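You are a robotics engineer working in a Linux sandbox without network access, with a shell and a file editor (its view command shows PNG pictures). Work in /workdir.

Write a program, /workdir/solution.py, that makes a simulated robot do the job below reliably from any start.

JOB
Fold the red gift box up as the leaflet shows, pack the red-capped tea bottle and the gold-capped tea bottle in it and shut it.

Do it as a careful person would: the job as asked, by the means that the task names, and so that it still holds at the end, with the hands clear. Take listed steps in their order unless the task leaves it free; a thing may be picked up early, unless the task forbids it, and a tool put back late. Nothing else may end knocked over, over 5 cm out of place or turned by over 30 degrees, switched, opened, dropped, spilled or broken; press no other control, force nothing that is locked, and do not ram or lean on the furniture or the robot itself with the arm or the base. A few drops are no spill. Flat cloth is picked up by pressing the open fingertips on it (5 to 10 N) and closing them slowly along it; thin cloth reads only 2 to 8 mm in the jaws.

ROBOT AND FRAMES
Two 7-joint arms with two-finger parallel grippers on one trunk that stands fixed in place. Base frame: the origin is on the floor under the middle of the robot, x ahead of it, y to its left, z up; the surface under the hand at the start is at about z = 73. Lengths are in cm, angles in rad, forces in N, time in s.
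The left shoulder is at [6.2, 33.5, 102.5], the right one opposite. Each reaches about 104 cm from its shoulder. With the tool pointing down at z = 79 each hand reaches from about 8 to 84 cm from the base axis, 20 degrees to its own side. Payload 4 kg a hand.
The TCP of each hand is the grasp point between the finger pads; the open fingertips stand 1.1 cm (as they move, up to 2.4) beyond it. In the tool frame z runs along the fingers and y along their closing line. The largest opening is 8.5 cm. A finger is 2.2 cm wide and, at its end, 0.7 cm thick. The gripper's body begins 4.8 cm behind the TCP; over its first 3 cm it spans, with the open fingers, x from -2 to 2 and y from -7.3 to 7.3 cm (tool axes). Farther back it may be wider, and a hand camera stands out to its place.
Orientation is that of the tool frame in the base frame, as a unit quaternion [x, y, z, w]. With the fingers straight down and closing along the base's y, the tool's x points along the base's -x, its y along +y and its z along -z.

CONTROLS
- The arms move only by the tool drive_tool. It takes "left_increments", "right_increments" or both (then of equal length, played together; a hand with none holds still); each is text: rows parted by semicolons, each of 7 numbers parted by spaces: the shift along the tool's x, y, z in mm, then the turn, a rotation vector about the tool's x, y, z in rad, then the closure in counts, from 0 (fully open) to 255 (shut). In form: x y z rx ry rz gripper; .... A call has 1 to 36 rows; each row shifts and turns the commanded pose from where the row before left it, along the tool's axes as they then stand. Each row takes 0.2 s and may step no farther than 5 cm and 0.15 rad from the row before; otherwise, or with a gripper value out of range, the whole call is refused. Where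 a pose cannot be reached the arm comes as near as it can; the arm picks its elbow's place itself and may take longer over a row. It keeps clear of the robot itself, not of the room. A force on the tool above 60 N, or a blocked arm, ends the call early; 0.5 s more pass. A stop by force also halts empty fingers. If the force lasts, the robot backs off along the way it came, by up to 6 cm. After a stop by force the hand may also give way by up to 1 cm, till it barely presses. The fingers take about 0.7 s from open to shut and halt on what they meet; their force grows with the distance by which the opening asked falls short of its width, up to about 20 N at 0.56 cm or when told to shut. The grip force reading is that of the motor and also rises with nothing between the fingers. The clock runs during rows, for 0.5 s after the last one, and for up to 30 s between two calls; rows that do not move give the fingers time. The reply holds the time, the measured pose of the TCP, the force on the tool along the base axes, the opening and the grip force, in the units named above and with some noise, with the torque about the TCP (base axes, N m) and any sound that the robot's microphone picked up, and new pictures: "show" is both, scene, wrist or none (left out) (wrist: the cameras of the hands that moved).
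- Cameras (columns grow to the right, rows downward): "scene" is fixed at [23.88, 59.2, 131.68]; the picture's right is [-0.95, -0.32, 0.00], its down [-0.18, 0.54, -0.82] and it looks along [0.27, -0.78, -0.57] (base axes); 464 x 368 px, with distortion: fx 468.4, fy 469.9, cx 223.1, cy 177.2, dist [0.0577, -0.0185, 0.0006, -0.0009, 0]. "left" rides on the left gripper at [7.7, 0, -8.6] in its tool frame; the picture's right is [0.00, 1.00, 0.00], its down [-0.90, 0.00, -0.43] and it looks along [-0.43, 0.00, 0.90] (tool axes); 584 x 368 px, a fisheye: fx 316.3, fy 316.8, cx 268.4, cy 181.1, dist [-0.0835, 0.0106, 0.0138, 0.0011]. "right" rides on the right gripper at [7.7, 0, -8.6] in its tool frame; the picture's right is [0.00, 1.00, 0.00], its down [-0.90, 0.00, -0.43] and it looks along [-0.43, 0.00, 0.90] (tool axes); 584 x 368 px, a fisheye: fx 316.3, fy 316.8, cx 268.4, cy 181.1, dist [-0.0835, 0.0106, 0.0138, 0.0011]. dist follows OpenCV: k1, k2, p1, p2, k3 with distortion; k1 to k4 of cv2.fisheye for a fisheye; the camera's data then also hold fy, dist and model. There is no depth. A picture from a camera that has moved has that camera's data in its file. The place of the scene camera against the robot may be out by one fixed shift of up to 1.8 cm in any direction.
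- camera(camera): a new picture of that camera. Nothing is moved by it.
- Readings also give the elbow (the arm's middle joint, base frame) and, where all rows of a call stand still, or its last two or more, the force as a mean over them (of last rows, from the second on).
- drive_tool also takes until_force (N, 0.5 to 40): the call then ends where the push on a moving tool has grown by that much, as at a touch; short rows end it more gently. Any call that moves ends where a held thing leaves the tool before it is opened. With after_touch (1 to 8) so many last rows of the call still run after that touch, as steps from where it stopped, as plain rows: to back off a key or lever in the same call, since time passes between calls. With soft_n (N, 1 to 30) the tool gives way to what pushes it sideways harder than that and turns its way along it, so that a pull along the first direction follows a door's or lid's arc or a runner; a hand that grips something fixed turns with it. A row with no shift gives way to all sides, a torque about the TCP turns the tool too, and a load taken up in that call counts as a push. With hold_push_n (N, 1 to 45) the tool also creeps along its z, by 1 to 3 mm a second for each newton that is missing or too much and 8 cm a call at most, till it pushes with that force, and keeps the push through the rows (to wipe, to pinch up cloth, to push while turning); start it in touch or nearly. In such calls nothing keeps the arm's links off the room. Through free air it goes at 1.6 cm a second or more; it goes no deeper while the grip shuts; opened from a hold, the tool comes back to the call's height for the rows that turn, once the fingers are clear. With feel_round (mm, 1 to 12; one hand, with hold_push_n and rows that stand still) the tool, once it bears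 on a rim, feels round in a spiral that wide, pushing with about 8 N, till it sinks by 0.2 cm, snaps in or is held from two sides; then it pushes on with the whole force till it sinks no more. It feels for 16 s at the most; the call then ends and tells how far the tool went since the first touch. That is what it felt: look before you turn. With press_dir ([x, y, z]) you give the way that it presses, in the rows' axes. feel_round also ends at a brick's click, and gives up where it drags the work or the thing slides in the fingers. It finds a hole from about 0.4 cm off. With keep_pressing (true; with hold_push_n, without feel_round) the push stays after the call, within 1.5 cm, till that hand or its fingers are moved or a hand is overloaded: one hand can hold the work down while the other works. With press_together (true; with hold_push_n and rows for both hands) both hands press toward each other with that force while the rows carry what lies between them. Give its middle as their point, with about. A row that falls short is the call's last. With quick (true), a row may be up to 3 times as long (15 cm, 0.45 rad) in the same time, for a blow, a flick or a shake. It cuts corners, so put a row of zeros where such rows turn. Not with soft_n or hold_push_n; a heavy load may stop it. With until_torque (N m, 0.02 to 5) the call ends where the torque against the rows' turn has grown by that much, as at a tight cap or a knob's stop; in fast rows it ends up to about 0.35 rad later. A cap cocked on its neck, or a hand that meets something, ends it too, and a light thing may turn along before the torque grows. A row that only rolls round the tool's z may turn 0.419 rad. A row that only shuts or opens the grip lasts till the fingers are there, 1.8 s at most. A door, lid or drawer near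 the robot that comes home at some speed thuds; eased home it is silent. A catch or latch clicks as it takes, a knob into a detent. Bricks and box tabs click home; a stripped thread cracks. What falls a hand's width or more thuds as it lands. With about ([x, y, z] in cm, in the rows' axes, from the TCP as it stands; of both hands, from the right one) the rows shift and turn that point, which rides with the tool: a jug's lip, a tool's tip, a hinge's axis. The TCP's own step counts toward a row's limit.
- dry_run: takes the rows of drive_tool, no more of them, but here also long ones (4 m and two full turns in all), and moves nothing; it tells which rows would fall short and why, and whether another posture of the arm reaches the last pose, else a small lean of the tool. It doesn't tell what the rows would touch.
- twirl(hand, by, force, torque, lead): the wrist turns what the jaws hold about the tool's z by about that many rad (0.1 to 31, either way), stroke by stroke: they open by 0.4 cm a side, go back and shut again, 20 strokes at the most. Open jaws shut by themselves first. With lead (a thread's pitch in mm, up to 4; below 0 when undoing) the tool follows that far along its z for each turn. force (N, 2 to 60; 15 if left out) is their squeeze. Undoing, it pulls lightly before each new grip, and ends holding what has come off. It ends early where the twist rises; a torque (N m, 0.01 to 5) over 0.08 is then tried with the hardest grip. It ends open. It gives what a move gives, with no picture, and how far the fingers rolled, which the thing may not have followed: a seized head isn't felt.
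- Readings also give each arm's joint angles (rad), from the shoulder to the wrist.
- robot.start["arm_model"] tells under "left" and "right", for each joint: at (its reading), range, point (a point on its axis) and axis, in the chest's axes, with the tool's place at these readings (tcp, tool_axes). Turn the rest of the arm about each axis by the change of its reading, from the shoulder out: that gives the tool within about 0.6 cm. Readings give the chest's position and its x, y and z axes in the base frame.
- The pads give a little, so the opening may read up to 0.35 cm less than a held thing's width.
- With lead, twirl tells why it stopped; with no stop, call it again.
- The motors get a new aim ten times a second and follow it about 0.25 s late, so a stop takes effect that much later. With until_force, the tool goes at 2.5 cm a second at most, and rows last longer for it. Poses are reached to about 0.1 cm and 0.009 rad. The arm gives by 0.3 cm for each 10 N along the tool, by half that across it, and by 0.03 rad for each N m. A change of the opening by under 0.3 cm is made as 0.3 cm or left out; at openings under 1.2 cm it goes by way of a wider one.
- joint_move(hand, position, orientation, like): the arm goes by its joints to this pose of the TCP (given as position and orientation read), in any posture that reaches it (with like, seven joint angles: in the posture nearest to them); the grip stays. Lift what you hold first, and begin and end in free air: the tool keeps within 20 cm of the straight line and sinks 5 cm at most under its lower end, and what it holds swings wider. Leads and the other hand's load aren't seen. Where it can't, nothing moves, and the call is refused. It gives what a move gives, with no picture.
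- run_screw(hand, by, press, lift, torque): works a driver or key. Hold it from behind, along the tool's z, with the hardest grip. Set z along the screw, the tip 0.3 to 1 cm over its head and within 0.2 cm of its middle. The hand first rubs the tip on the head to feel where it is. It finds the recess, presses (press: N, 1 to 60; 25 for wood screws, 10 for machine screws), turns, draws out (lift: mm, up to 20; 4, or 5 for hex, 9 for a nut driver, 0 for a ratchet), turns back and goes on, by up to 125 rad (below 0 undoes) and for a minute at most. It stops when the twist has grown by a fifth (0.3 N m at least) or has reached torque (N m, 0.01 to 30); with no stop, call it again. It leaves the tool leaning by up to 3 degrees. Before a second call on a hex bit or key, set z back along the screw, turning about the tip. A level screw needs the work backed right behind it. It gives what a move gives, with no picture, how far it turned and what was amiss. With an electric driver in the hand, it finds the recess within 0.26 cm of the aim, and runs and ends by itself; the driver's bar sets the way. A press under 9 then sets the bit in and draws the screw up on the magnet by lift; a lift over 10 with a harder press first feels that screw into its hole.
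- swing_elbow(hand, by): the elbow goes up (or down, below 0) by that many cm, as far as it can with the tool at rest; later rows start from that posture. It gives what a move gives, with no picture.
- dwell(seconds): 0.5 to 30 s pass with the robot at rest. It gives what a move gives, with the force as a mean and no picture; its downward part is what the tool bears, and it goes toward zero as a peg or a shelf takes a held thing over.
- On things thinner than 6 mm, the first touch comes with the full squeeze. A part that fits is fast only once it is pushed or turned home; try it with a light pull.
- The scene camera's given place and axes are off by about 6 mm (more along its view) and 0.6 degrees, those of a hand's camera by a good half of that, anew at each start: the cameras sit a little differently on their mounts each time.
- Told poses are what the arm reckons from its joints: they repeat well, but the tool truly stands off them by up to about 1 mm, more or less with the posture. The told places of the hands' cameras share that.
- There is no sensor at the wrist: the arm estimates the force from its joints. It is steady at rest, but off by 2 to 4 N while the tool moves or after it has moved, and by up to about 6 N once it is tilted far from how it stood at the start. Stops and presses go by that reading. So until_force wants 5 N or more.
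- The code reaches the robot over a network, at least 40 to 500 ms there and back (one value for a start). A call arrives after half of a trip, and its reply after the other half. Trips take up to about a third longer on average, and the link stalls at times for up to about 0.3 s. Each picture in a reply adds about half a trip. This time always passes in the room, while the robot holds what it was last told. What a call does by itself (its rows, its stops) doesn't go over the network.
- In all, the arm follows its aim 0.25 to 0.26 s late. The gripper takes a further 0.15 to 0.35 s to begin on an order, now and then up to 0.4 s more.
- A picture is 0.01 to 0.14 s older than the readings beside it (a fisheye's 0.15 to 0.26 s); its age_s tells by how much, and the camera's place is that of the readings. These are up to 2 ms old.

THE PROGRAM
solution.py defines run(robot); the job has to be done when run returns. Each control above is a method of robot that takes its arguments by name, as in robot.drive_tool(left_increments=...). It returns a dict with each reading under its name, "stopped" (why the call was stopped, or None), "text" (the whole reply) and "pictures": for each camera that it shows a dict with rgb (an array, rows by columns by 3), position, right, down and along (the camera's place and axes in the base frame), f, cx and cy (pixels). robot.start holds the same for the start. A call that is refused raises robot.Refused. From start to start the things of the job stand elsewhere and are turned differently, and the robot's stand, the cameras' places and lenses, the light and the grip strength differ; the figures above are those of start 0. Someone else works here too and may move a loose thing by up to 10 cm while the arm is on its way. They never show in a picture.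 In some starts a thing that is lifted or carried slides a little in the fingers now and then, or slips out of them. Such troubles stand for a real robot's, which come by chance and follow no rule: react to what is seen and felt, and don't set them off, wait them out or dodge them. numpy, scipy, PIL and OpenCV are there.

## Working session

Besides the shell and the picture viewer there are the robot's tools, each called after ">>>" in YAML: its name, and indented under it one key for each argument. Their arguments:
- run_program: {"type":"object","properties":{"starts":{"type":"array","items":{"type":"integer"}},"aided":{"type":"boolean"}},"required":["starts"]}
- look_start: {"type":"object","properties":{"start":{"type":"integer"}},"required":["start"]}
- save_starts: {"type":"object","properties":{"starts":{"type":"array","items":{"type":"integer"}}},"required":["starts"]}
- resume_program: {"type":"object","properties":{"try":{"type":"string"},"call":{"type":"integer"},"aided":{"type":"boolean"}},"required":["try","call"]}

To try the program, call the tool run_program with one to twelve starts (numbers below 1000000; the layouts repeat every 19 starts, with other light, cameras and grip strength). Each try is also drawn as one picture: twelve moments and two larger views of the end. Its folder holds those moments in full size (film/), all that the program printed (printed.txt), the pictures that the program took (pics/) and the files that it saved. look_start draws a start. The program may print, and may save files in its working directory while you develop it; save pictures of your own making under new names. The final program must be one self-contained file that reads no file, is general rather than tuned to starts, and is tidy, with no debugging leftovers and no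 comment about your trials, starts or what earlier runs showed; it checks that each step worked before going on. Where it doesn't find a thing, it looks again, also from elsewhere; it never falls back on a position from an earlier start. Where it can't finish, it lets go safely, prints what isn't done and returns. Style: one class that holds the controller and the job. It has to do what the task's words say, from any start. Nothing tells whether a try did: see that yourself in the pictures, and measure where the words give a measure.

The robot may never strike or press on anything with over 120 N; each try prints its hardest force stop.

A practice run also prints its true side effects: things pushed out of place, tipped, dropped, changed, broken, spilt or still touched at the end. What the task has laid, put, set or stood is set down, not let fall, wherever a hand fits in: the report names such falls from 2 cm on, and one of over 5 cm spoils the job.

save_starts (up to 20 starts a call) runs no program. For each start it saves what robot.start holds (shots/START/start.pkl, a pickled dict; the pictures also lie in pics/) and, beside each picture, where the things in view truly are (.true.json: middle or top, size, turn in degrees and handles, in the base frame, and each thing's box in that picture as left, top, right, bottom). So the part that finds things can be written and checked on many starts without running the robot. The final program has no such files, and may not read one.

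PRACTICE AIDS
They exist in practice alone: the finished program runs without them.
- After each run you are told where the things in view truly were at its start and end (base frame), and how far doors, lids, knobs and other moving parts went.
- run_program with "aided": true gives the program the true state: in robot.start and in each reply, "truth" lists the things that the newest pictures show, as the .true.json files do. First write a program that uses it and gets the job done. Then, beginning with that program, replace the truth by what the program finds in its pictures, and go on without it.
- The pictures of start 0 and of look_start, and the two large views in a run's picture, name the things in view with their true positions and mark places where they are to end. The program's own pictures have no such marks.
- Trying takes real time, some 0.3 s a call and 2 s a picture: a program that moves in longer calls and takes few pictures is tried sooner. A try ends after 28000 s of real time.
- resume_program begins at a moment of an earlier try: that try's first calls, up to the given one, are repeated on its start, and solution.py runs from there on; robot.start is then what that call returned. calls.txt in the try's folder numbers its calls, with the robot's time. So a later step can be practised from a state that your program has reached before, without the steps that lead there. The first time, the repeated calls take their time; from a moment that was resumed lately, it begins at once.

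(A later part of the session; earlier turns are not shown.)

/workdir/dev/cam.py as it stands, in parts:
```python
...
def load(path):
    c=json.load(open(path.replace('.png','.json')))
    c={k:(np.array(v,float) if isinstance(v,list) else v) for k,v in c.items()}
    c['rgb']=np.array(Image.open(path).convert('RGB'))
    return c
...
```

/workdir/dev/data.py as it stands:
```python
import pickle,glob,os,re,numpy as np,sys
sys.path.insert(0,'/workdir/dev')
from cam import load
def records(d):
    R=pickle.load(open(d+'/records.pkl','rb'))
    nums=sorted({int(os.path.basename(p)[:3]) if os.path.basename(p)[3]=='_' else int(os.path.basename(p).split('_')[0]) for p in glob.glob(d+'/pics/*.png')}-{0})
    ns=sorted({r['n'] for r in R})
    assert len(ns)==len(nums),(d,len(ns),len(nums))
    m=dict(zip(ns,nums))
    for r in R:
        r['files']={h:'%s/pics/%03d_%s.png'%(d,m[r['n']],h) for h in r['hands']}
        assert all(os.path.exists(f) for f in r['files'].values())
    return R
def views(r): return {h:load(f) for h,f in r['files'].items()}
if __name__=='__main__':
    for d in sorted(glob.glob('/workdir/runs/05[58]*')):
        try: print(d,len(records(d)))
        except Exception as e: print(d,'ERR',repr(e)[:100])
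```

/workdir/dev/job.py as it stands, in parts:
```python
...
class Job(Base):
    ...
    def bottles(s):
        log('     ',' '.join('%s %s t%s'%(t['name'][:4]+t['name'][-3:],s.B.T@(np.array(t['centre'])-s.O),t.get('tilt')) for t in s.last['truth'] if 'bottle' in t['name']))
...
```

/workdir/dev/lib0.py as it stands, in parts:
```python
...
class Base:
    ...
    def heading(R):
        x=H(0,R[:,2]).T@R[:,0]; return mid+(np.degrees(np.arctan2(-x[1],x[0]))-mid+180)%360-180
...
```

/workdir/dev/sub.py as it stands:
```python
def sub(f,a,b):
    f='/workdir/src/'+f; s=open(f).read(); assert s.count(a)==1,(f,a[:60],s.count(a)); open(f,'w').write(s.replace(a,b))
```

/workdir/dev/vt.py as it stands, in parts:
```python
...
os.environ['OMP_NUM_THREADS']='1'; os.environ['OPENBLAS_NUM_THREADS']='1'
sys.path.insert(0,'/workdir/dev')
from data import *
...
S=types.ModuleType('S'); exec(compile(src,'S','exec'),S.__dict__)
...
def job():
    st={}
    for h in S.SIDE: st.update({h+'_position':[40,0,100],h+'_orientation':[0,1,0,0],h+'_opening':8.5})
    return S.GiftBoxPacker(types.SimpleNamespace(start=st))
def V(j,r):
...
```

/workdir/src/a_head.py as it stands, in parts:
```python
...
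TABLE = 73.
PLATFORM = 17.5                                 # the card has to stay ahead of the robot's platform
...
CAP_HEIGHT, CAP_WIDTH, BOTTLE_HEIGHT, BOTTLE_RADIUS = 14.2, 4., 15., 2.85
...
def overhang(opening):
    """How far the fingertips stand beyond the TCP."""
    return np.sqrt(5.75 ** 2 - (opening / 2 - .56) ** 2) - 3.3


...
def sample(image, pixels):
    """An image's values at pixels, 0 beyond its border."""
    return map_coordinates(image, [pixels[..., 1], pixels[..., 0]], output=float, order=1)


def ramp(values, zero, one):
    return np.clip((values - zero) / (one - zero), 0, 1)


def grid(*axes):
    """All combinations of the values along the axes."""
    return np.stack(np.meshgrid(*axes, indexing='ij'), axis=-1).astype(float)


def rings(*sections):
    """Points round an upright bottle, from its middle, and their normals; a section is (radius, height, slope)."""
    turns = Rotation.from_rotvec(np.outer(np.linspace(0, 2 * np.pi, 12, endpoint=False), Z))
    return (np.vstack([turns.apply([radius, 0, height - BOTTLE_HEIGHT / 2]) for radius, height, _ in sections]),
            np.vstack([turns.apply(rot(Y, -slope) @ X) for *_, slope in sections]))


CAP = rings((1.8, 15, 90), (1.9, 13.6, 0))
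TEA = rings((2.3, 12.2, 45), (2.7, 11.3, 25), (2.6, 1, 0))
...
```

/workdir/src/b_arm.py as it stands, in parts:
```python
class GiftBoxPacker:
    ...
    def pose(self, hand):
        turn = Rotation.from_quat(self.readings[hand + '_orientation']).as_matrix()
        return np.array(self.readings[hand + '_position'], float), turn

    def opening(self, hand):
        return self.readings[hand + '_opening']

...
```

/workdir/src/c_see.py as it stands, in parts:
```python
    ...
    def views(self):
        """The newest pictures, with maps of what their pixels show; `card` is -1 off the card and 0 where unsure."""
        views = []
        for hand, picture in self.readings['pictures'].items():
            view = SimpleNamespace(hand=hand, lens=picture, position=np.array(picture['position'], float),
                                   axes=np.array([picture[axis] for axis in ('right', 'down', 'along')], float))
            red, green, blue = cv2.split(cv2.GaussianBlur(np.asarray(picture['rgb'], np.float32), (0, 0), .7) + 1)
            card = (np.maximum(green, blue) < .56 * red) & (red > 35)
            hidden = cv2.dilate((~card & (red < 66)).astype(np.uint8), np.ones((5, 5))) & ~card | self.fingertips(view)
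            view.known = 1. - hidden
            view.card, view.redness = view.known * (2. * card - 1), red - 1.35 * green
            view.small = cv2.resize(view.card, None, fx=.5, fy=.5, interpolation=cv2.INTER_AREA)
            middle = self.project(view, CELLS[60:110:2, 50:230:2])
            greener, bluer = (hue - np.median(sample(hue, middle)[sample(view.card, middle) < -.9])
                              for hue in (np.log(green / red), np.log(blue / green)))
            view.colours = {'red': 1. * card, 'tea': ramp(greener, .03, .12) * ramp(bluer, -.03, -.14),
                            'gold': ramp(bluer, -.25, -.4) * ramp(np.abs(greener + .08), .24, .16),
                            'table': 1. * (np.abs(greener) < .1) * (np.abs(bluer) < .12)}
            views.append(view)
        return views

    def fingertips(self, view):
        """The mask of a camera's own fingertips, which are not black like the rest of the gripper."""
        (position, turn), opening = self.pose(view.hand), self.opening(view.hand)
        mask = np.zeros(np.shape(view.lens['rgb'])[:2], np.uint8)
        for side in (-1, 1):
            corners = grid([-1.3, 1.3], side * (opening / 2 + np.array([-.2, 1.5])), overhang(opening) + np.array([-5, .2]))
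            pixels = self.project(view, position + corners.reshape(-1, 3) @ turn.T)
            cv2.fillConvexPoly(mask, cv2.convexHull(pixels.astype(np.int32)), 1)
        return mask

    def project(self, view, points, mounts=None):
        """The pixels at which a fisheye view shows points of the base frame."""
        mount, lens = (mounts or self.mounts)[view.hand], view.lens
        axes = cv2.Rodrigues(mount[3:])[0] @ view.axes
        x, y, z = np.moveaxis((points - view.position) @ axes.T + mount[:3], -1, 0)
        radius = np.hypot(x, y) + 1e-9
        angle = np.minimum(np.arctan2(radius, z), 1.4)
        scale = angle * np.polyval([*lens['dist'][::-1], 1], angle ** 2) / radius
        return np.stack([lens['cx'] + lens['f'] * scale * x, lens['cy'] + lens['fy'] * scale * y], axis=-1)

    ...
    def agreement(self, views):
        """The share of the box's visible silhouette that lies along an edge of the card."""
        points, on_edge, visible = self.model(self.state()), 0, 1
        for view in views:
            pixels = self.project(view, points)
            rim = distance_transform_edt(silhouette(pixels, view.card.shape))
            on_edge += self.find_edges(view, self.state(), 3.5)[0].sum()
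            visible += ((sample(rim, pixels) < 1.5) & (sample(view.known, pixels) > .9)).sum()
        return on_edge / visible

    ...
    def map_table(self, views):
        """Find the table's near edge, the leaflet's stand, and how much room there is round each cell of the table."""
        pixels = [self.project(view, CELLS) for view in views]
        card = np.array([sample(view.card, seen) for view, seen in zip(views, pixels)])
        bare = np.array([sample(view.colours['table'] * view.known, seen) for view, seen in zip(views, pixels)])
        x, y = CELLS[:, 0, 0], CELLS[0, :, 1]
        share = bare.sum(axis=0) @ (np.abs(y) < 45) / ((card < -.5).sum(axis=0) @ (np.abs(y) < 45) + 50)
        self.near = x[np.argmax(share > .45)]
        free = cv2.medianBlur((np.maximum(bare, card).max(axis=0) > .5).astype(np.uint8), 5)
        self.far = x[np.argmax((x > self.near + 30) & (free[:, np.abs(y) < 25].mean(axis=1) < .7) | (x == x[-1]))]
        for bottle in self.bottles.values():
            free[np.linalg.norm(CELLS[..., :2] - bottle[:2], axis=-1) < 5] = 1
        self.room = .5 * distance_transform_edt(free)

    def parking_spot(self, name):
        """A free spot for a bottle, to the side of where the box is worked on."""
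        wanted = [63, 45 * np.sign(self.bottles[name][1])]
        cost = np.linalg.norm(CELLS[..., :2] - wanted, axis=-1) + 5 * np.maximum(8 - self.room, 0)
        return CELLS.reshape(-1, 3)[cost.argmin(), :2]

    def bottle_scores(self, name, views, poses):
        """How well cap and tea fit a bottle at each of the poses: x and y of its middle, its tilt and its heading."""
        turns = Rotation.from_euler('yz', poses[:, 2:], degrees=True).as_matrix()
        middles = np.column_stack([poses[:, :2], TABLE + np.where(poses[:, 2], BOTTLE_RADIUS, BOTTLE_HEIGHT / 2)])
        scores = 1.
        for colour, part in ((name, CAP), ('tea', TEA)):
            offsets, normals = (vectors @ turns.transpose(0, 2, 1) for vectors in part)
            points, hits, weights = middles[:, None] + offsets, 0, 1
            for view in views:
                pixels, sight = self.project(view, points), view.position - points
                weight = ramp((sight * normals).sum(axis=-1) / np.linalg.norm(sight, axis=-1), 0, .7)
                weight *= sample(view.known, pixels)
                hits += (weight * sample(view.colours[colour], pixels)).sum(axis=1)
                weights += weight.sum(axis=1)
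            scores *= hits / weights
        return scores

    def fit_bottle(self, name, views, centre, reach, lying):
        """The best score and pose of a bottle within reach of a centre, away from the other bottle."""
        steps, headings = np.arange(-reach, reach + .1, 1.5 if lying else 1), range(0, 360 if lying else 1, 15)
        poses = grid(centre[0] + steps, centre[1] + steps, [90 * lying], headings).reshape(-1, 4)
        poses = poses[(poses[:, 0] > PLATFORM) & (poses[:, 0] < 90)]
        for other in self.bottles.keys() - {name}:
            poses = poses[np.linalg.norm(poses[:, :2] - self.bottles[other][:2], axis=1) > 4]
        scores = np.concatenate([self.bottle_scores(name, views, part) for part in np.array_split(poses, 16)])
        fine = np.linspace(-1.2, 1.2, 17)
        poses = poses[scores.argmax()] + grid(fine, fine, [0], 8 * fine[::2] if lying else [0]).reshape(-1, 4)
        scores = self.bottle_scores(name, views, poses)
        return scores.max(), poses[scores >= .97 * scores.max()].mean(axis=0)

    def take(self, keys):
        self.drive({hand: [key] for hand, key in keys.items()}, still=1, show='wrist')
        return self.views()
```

View /tmp/a.png

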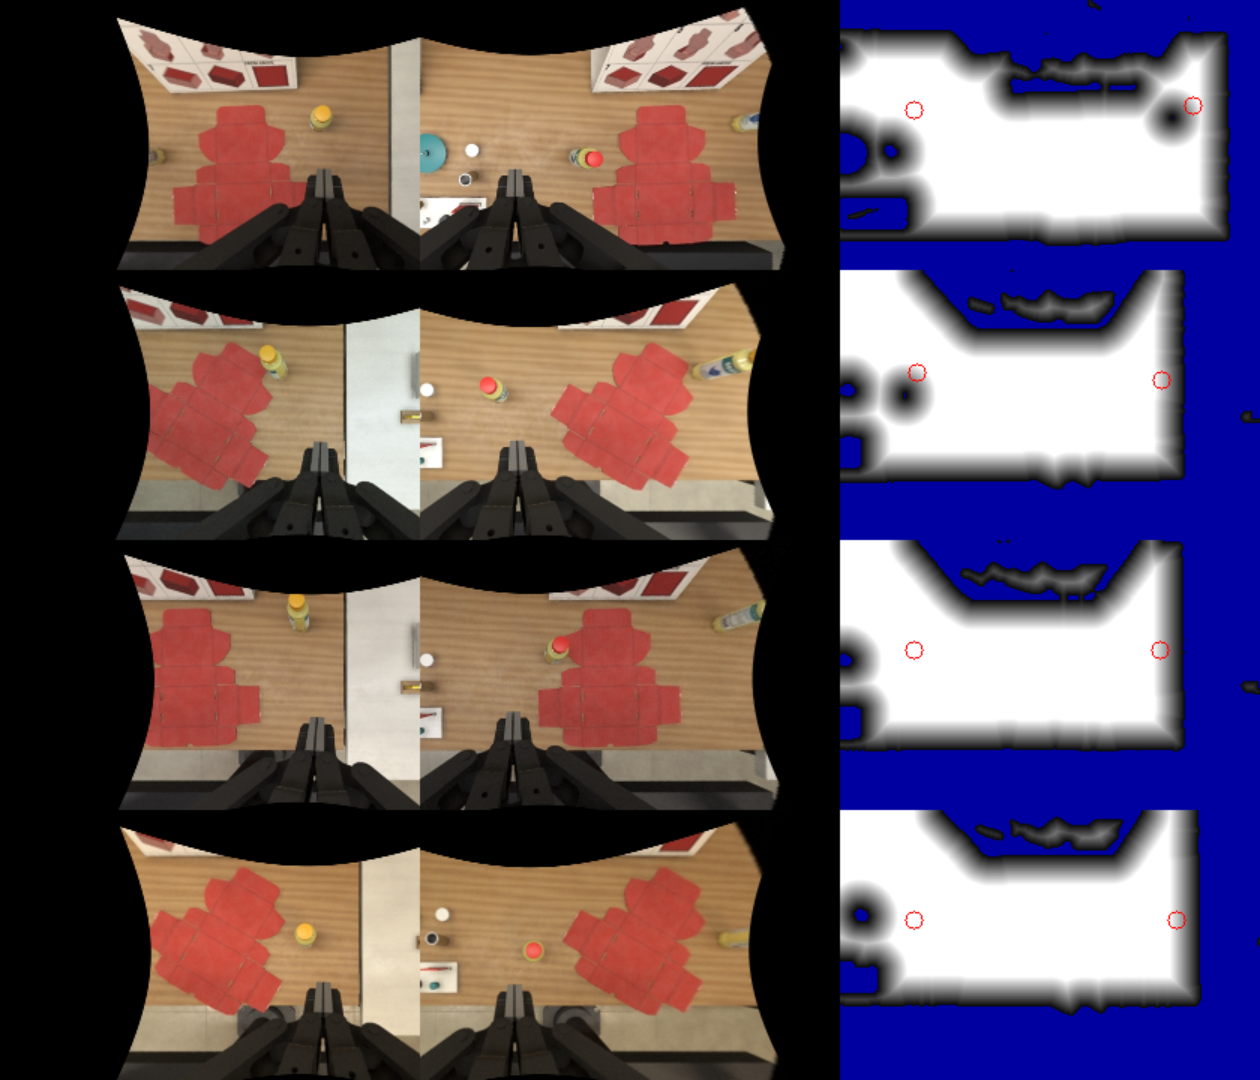

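```bash
cd /workdir; python3 - <<'E'
import sys; sys.path.insert(0,'/workdir/dev')
from sub import sub
sub('c_see.py',"bottle[:2], axis=-1) < 5]","bottle[:2], axis=-1) < 8]")
sub('c_see.py',"np.maximum(8 - self.room, 0)","np.maximum(6 - self.room, 0)")
sub('c_see.py',"((name, CAP), ('tea', TEA))","((name, CAP), ('tea', TEA), ('other', BODY))")
sub('c_see.py',"""            views.append(view)""","""            view.colours['other'] = (1 - view.colours['table']) * ~card
            views.append(view)""")
sub('a_head.py',"CELLS =","BODY = rings(*[(2.6, height, 0) for height in (3, 5.5, 8)])\nCELLS =")
E
cat > /tmp/t4.py <<'E'
import sys; sys.path.insert(0,'/workdir/dev')
from vt import *
from multiprocessing import Pool
res={d:(o,m) for d,o,m in pickle.load(open('/tmp/res.pkl','rb'))}
def one(d):
    R=records(d); j=job(); j.mounts=res[d][1]; out=[]
    vs=V(j,R[0])+V(j,R[1])+V(j,R[2])+V(j,R[3]); tr=lambda r,n:np.array(r['true'][n+'-capped tea bottle']['centre'][:2])
    line='survey'
    for n in ('gold','red'):
        j.bottles={}; s,p=j.fit_bottle(n,vs,(55,0),55,False); j.bottles={'x':p}; f=j.fit_bottle(n,vs,(55,0),55,False)[0]; j.bottles={}; l=j.fit_bottle(n,vs[-2:],(55,0),50,True)[0]; s2=j.fit_bottle(n,vs[-2:],(55,0),50,False)[0]; line+=' %.2f(f%.2f) e%.2f two %.2f/%.2f'%(s,f,np.linalg.norm(p[:2]-tr(R[3],n)),s2,l)
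    line+=' | hover'
    for r in R[6:]:
        if r['kind']=='bottle':
            n=r['name']; j.bottles={}; s,p=j.fit_bottle(n,V(j,r),tr(r,n)+[2.3,-3.3],12,False); s2,_=j.fit_bottle(n,V(j,r),tr(r,n)+[2.3,-3.3],12,True); line+=' %.2f/%.2f e%.2f'%(s,s2,np.linalg.norm(p[:2]-tr(r,n)))
    L=[r for r in R if r['kind']=='look' and not r['panels']][-4:]; j.bottles={}; line+='\n        box'
    for r,n in zip(L,('gold','gold','red','red')):
        vs=V(j,r); t0=time.time(); a=[j.fit_bottle(n,vs,(50,0),10,l) for l in (False,True)]; s,p=max(a,key=S.SCORE); j.bottles[n]=p
        line+=' %.2f/%.2f e%.2f%s'%(a[0][0],a[1][0],np.linalg.norm(p[:2]-tr(r,n)),' h%.0f'%p[3] if p[2] else '')
    j.bottles.pop('red'); line+=' absent %.2f/%.2f'%tuple(j.fit_bottle('red',V(j,L[1]),(50,0),10,l)[0] for l in (False,True))
    return d[-7:]+' '+line
if __name__=='__main__':
    for l in Pool(2).map(one,sorted(glob.glob('/workdir/runs/058*'))): print(l)
E
time python3 /tmp/t4.py
```

```text
_start0 survey 0.43(f0.09) e0.30 two 0.46/0.05 0.43(f0.02) e0.09 two 0.37/0.03 | hover 0.32/0.09 e0.11 0.36/0.03 e0.18 0.32/0.03 e0.18 0.28/0.02 e0.15
        box 0.41/0.04 e0.30 0.03/0.41 e0.04 h90 0.47/0.58 e4.24 h-1 0.19/0.61 e2.29 h285 absent 0.10/0.23
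_start1 survey 0.44(f0.04) e0.18 two 0.32/0.08 0.49(f0.02) e0.23 two 0.23/0.02 | hover 0.39/0.03 e0.18 0.39/0.17 e0.21 0.37/0.35 e0.18 0.37/0.03 e0.10
        box 0.34/0.05 e0.17 0.02/0.33 e0.15 h90 0.51/0.39 e0.20 0.18/0.58 e0.24 h92 absent 0.10/0.24
start12 survey 0.45(f0.09) e0.21 two 0.53/0.02 0.53(f0.03) e0.09 two 0.10/0.06 | hover 0.38/0.10 e0.21 0.36/0.07 e0.15 0.30/0.25 e0.21 0.36/0.02 e0.21
        box 0.47/0.02 e0.13 0.01/0.32 e0.19 h85 0.52/0.27 e0.16 0.27/0.58 e2.41 h280 absent 0.09/0.10
start13 survey 0.44(f0.10) e0.00 two 0.47/0.04 0.54(f0.02) e0.41 two 0.53/0.11 | hover 0.16/0.07 e0.18 0.28/0.03 e0.27 0.36/0.14 e0.34 0.32/0.11 e0.15
        box 0.44/0.04 e0.10 0.04/0.37 e0.35 h95 0.54/0.27 e0.11 0.36/0.64 e0.20 h91 absent 0.15/0.21
start15 survey 0.38(f0.06) e0.06 two 0.39/0.04 0.50(f0.07) e0.07 two 0.02/0.06 | hover 0.38/0.05 e0.15 0.37/0.03 e0.15 0.34/0.30 e0.15 0.37/0.03 e0.15
        box 0.44/0.05 e0.07 0.03/0.37 e0.27 h111 0.51/0.22 e0.14 0.22/0.58 e0.16 h111 absent 0.03/0.19
start16 survey 0.49(f0.08) e0.09 two 0.43/0.03 0.51(f0.03) e0.15 two 0.53/0.24 | hover 0.31/0.07 e0.21 0.39/0.09 e0.15 0.35/0.13 e0.15 0.36/0.06 e0.15
        box 0.44/0.04 e0.17 0.04/0.36 e0.54 h93 0.53/0.26 e0.06 0.23/0.56 e2.53 h282 absent 0.15/0.16
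start17 survey 0.48(f0.06) e0.16 two 0.46/0.06 0.40(f0.05) e0.07 two 0.13/0.06 | hover 0.21/0.04 e0.25 0.37/0.03 e0.08 0.34/0.13 e0.15 0.31/0.11 e0.05
        box 0.48/0.04 e0.10 0.04/0.38 e0.39 h92 0.52/0.50 e0.02 0.24/0.61 e4.58 h355 absent 0.09/0.19
start18 survey 0.47(f0.07) e0.47 two 0.00/0.03 0.52(f0.08) e0.20 two 0.26/0.03 | hover 0.39/0.05 e0.17 0.39/0.12 e0.30 0.32/0.12 e0.21 0.36/0.11 e0.15
        box 0.45/0.04 e0.20 0.03/0.33 e0.15 h91 0.54/0.32 e0.20 0.31/0.58 e2.19 h270 absent 0.05/0.21
_start3 survey 0.39(f0.05) e0.13 two 0.48/0.03 0.52(f0.03) e0.14 two 0.40/0.10 | hover 0.41/0.03 e0.00 0.18/0.02 e0.30 0.24/0.27 e0.30 0.33/0.03 e0.08
        box 0.38/0.05 e0.16 0.03/0.29 e0.06 h92 0.46/0.21 e0.05 0.19/0.50 e0.46 h96 absent 0.10/0.22
_start4 survey 0.44(f0.04) e0.18 two 0.56/0.02 0.52(f0.05) e0.10 two 0.01/0.03 | hover 0.37/0.08 e0.00 0.31/0.03 e0.00 0.34/0.28 e0.05 0.34/0.03 e0.21
        box 0.47/0.04 e0.06 0.03/0.35 e0.11 h90 0.50/0.59 e3.48 h3 0.28/0.58 e2.27 h266 absent 0.09/0.20
_start6 survey 0.38(f0.06) e0.15 two 0.34/0.04 0.48(f0.05) e0.10 two 0.01/0.02 | hover 0.28/0.03 e0.15 0.32/0.03 e0.11 0.39/0.16 e0.15 0.25/0.05 e0.16
        box 0.43/0.04 e0.20 0.04/0.36 e0.22 h91 0.49/0.38 e0.10 0.24/0.54 e2.03 h96 absent 0.09/0.20
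_start7 survey 0.33(f0.11) e0.05 two 0.57/0.03 0.58(f0.05) e0.09 two 0.42/0.09 | hover 0.36/0.12 e0.17 0.23/0.03 e0.15 0.27/0.38 e0.30 0.30/0.02 e0.34
        box 0.48/0.04 e0.06 0.02/0.36 e0.09 h95 0.53/0.25 e0.00 0.26/0.64 e0.60 h90 absent 0.07/0.12
real	1m7.331s
user	2m7.556s
sys	0m4.615s
```

```bash
cd /workdir; python3 - <<'E'
import sys; sys.path.insert(0,'/workdir/dev')
from sub import sub
s=open('src/c_see.py').read()
a=s.index('    def fingertips'); b=s.index('    def project')
s=s[:a]+'''    def fingertips(self, view):
        """The mask of a camera's own fingertips, which are not black like the rest of the gripper."""
        (position, turn), opening = self.pose(view.hand), self.opening(view.hand)
        corners = grid([-1.3, 1.3], opening / 2 + np.array([-.2, 1.5]), overhang(opening) + np.array([-5, .2]))
        return np.any([self.hull(view, position + corners * [1, side, 1] @ turn.T) for side in (-1, 1)], axis=0)

    def hull(self, view, points):
        """The mask that a convex thing with these corners covers."""
        corners = cv2.convexHull(self.project(view, points.reshape(-1, 3)).astype(np.int32))
        return cv2.fillConvexPoly(np.zeros(np.shape(view.lens['rgb'])[:2], np.uint8), corners, 1)

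'''+s[b:]
a=s.index('    def bottle_scores'); b=s.index('    def take')
s=s[:a]+'''    def bottle_scores(self, name, views, poses):
        """How well the colours of cap, tea and body fit a bottle at each of the poses, from 0 to 1."""
        others = [bottle_points(pose[None], TEA)[0] for other, pose in self.bottles.items() if other != name]
        scores = 1.
        for colour, part, unseen in ((name, CAP, 0), ('tea', TEA, 0), ('other', BODY, .8)):
            points, normals = bottle_points(poses, part)
            hits, weights = 2 * unseen, 2
            for view in views:
                pixels, sight = self.project(view, points), view.position - points
                weight = ramp((sight * normals).sum(axis=-1) / np.linalg.norm(sight, axis=-1), .1, .7)
                weight *= sample(view.known, pixels)
                hits += (weight * sample(view.colours[colour], pixels)).sum(axis=1)
                weights += weight.sum(axis=1)
            scores *= hits / weights
        return scores

    def fit_bottle(self, name, views, centre, reach, lying):
        """The best score and pose of a standing or lying bottle within reach of a centre."""
        steps, headings = np.arange(-reach, reach + .1, 1.5 if lying else 1), range(0, 360 if lying else 1, 15)
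        poses = grid(centre[0] + steps, centre[1] + steps, [90 * lying], headings).reshape(-1, 4)
        poses = poses[(poses[:, 0] > PLATFORM) & (poses[:, 0] < 90)]
        scores = np.concatenate([self.bottle_scores(name, views, part) for part in np.array_split(poses, 8)])
        fine = np.linspace(-1.2, 1.2, 17)
        poses = poses[scores.argmax()] + grid(fine, fine, [0], 8 * fine[::2] if lying else [0]).reshape(-1, 4)
        scores = self.bottle_scores(name, views, poses)
        return scores.max(), poses[scores >= .97 * scores.max()].mean(axis=0)

'''+s[b:]
s=s.replace('''        others = [bottle_points(pose[None], TEA)[0] for other, pose in self.bottles.items() if other != name]
''','')
s=s.replace('''        steps, headings = np.arange(-reach''','''        for view in views:
            for other in self.bottles.keys() - {name}:
                view.colours['tea'] *= 1 - self.hull(view, bottle_points(self.bottles[other][None], TEA)[0])
        steps, headings = np.arange(-reach''')
open('src/c_see.py','w').write(s)
sub('a_head.py','''CAP = rings(''','''def bottle_points(poses, part):
    """A part's points and normals for bottles at poses: x and y of the middle, tilt (0 or 90) and heading."""
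    turns = Rotation.from_euler('yz', poses[:, 2:], degrees=True).inv().as_matrix()
    middles = np.column_stack([poses[:, :2], TABLE + np.where(poses[:, 2], BOTTLE_RADIUS, BOTTLE_HEIGHT / 2)])
    return middles[:, None] + part[0] @ turns, part[1] @ turns


CAP = rings(''')
s=open('/tmp/t4.py').read()
s=s.replace("j.bottles={}; s,p=j.fit_bottle(n,vs,(55,0),55,False); j.bottles={'x':p}; f=j.fit_bottle(n,vs,(55,0),55,False)[0]; j.bottles={}; l=j.fit_bottle(n,vs[-2:],(55,0),50,True)[0]; s2=j.fit_bottle(n,vs[-2:],(55,0),50,False)[0]; line+=' %.2f(f%.2f) e%.2f two %.2f/%.2f'%(s,f,np.linalg.norm(p[:2]-tr(R[3],n)),s2,l)","s,p=j.fit_bottle(n,vs,(55,0),55,False); j.bottles[n]=p; line+=' %.2f e%.2f'%(s,np.linalg.norm(p[:2]-tr(R[3],n)))")
open('/tmp/t4.py','w').write(s)
E
time python3 /tmp/t4.py
```

```text
_start0 survey 0.46 e0.30 0.45 e0.09 | hover 0.45/0.09 e0.15 0.47/0.05 e0.21 0.44/0.03 e0.21 0.45/0.03 e0.15
        box 0.46/0.05 e0.22 0.03/0.39 e0.07 h90 0.51/0.23 e0.05 0.18/0.53 e1.90 h270 absent 0.04/0.10
_start1 survey 0.46 e0.18 0.52 e0.32 | hover 0.48/0.03 e0.15 0.45/0.16 e0.17 0.44/0.29 e0.15 0.46/0.03 e0.07
        box 0.37/0.12 e0.17 0.02/0.33 e0.15 h90 0.52/0.18 e0.20 0.17/0.53 e0.25 h91 absent 0.03/0.07
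start12 survey 0.49 e0.21 0.56 e0.09 | hover 0.45/0.10 e0.21 0.44/0.08 e0.15 0.36/0.21 e0.21 0.46/0.03 e0.21
        box 0.51/0.04 e0.14 0.01/0.32 e0.26 h84 0.55/0.25 e0.16 0.26/0.51 e0.15 h82 absent 0.04/0.08
start13 survey 0.45 e0.07 0.56 e0.39 | hover 0.36/0.07 e0.15 0.44/0.04 e0.21 0.45/0.13 e0.34 0.46/0.11 e0.15
        box 0.48/0.04 e0.05 0.04/0.36 e0.35 h95 0.56/0.18 e0.11 0.28/0.59 e0.17 h89 absent 0.05/0.13
start15 survey 0.40 e0.06 0.51 e0.07 | hover 0.45/0.05 e0.17 0.45/0.06 e0.15 0.43/0.25 e0.22 0.45/0.03 e0.15
        box 0.46/0.04 e0.06 0.03/0.37 e0.28 h111 0.53/0.17 e0.14 0.18/0.55 e0.65 h110 absent 0.02/0.07
start16 survey 0.52 e0.09 0.56 e0.16 | hover 0.43/0.07 e0.21 0.46/0.08 e0.15 0.43/0.12 e0.15 0.44/0.05 e0.15
        box 0.48/0.04 e0.11 0.04/0.35 e0.54 h93 0.57/0.27 e0.06 0.10/0.51 e2.18 h276 absent 0.05/0.13
start17 survey 0.51 e0.16 0.44 e0.07 | hover 0.40/0.03 e0.00 0.45/0.05 e0.08 0.46/0.13 e0.15 0.46/0.10 e0.00
        box 0.51/0.05 e0.10 0.04/0.36 e0.39 h92 0.54/0.19 e0.02 0.22/0.51 e2.13 h270 absent 0.03/0.10
start18 survey 0.50 e0.50 0.53 e0.16 | hover 0.46/0.05 e0.21 0.45/0.10 e0.30 0.40/0.11 e0.21 0.43/0.10 e0.22
        box 0.49/0.04 e0.20 0.03/0.33 e0.13 h90 0.57/0.21 e0.16 0.26/0.54 e2.19 h270 absent 0.04/0.09
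_start3 survey 0.41 e0.14 0.53 e0.14 | hover 0.48/0.03 e0.00 0.36/0.03 e0.30 0.31/0.21 e0.30 0.41/0.03 e0.15
        box 0.41/0.05 e0.06 0.03/0.29 e0.06 h92 0.48/0.23 e0.05 0.10/0.47 e0.49 h96 absent 0.02/0.08
_start4 survey 0.47 e0.18 0.56 e0.10 | hover 0.44/0.07 e0.08 0.42/0.03 e0.07 0.44/0.23 e0.00 0.42/0.03 e0.17
        box 0.50/0.06 e0.06 0.03/0.35 e0.05 h91 0.52/0.19 e0.05 0.26/0.53 e2.27 h266 absent 0.03/0.09
_start6 survey 0.41 e0.11 0.49 e0.10 | hover 0.41/0.03 e0.15 0.42/0.03 e0.11 0.45/0.13 e0.15 0.42/0.06 e0.15
        box 0.45/0.10 e0.20 0.05/0.35 e0.22 h91 0.50/0.17 e0.10 0.14/0.54 e0.39 h88 absent 0.03/0.06
_start7 survey 0.35 e0.05 0.62 e0.05 | hover 0.44/0.11 e0.17 0.40/0.03 e0.22 0.39/0.31 e0.30 0.43/0.03 e0.27
        box 0.51/0.04 e0.00 0.02/0.35 e0.09 h95 0.55/0.19 e0.00 0.26/0.57 e0.25 h94 absent 0.02/0.10
real	0m26.210s
user	0m49.415s
sys	0m0.886s
```

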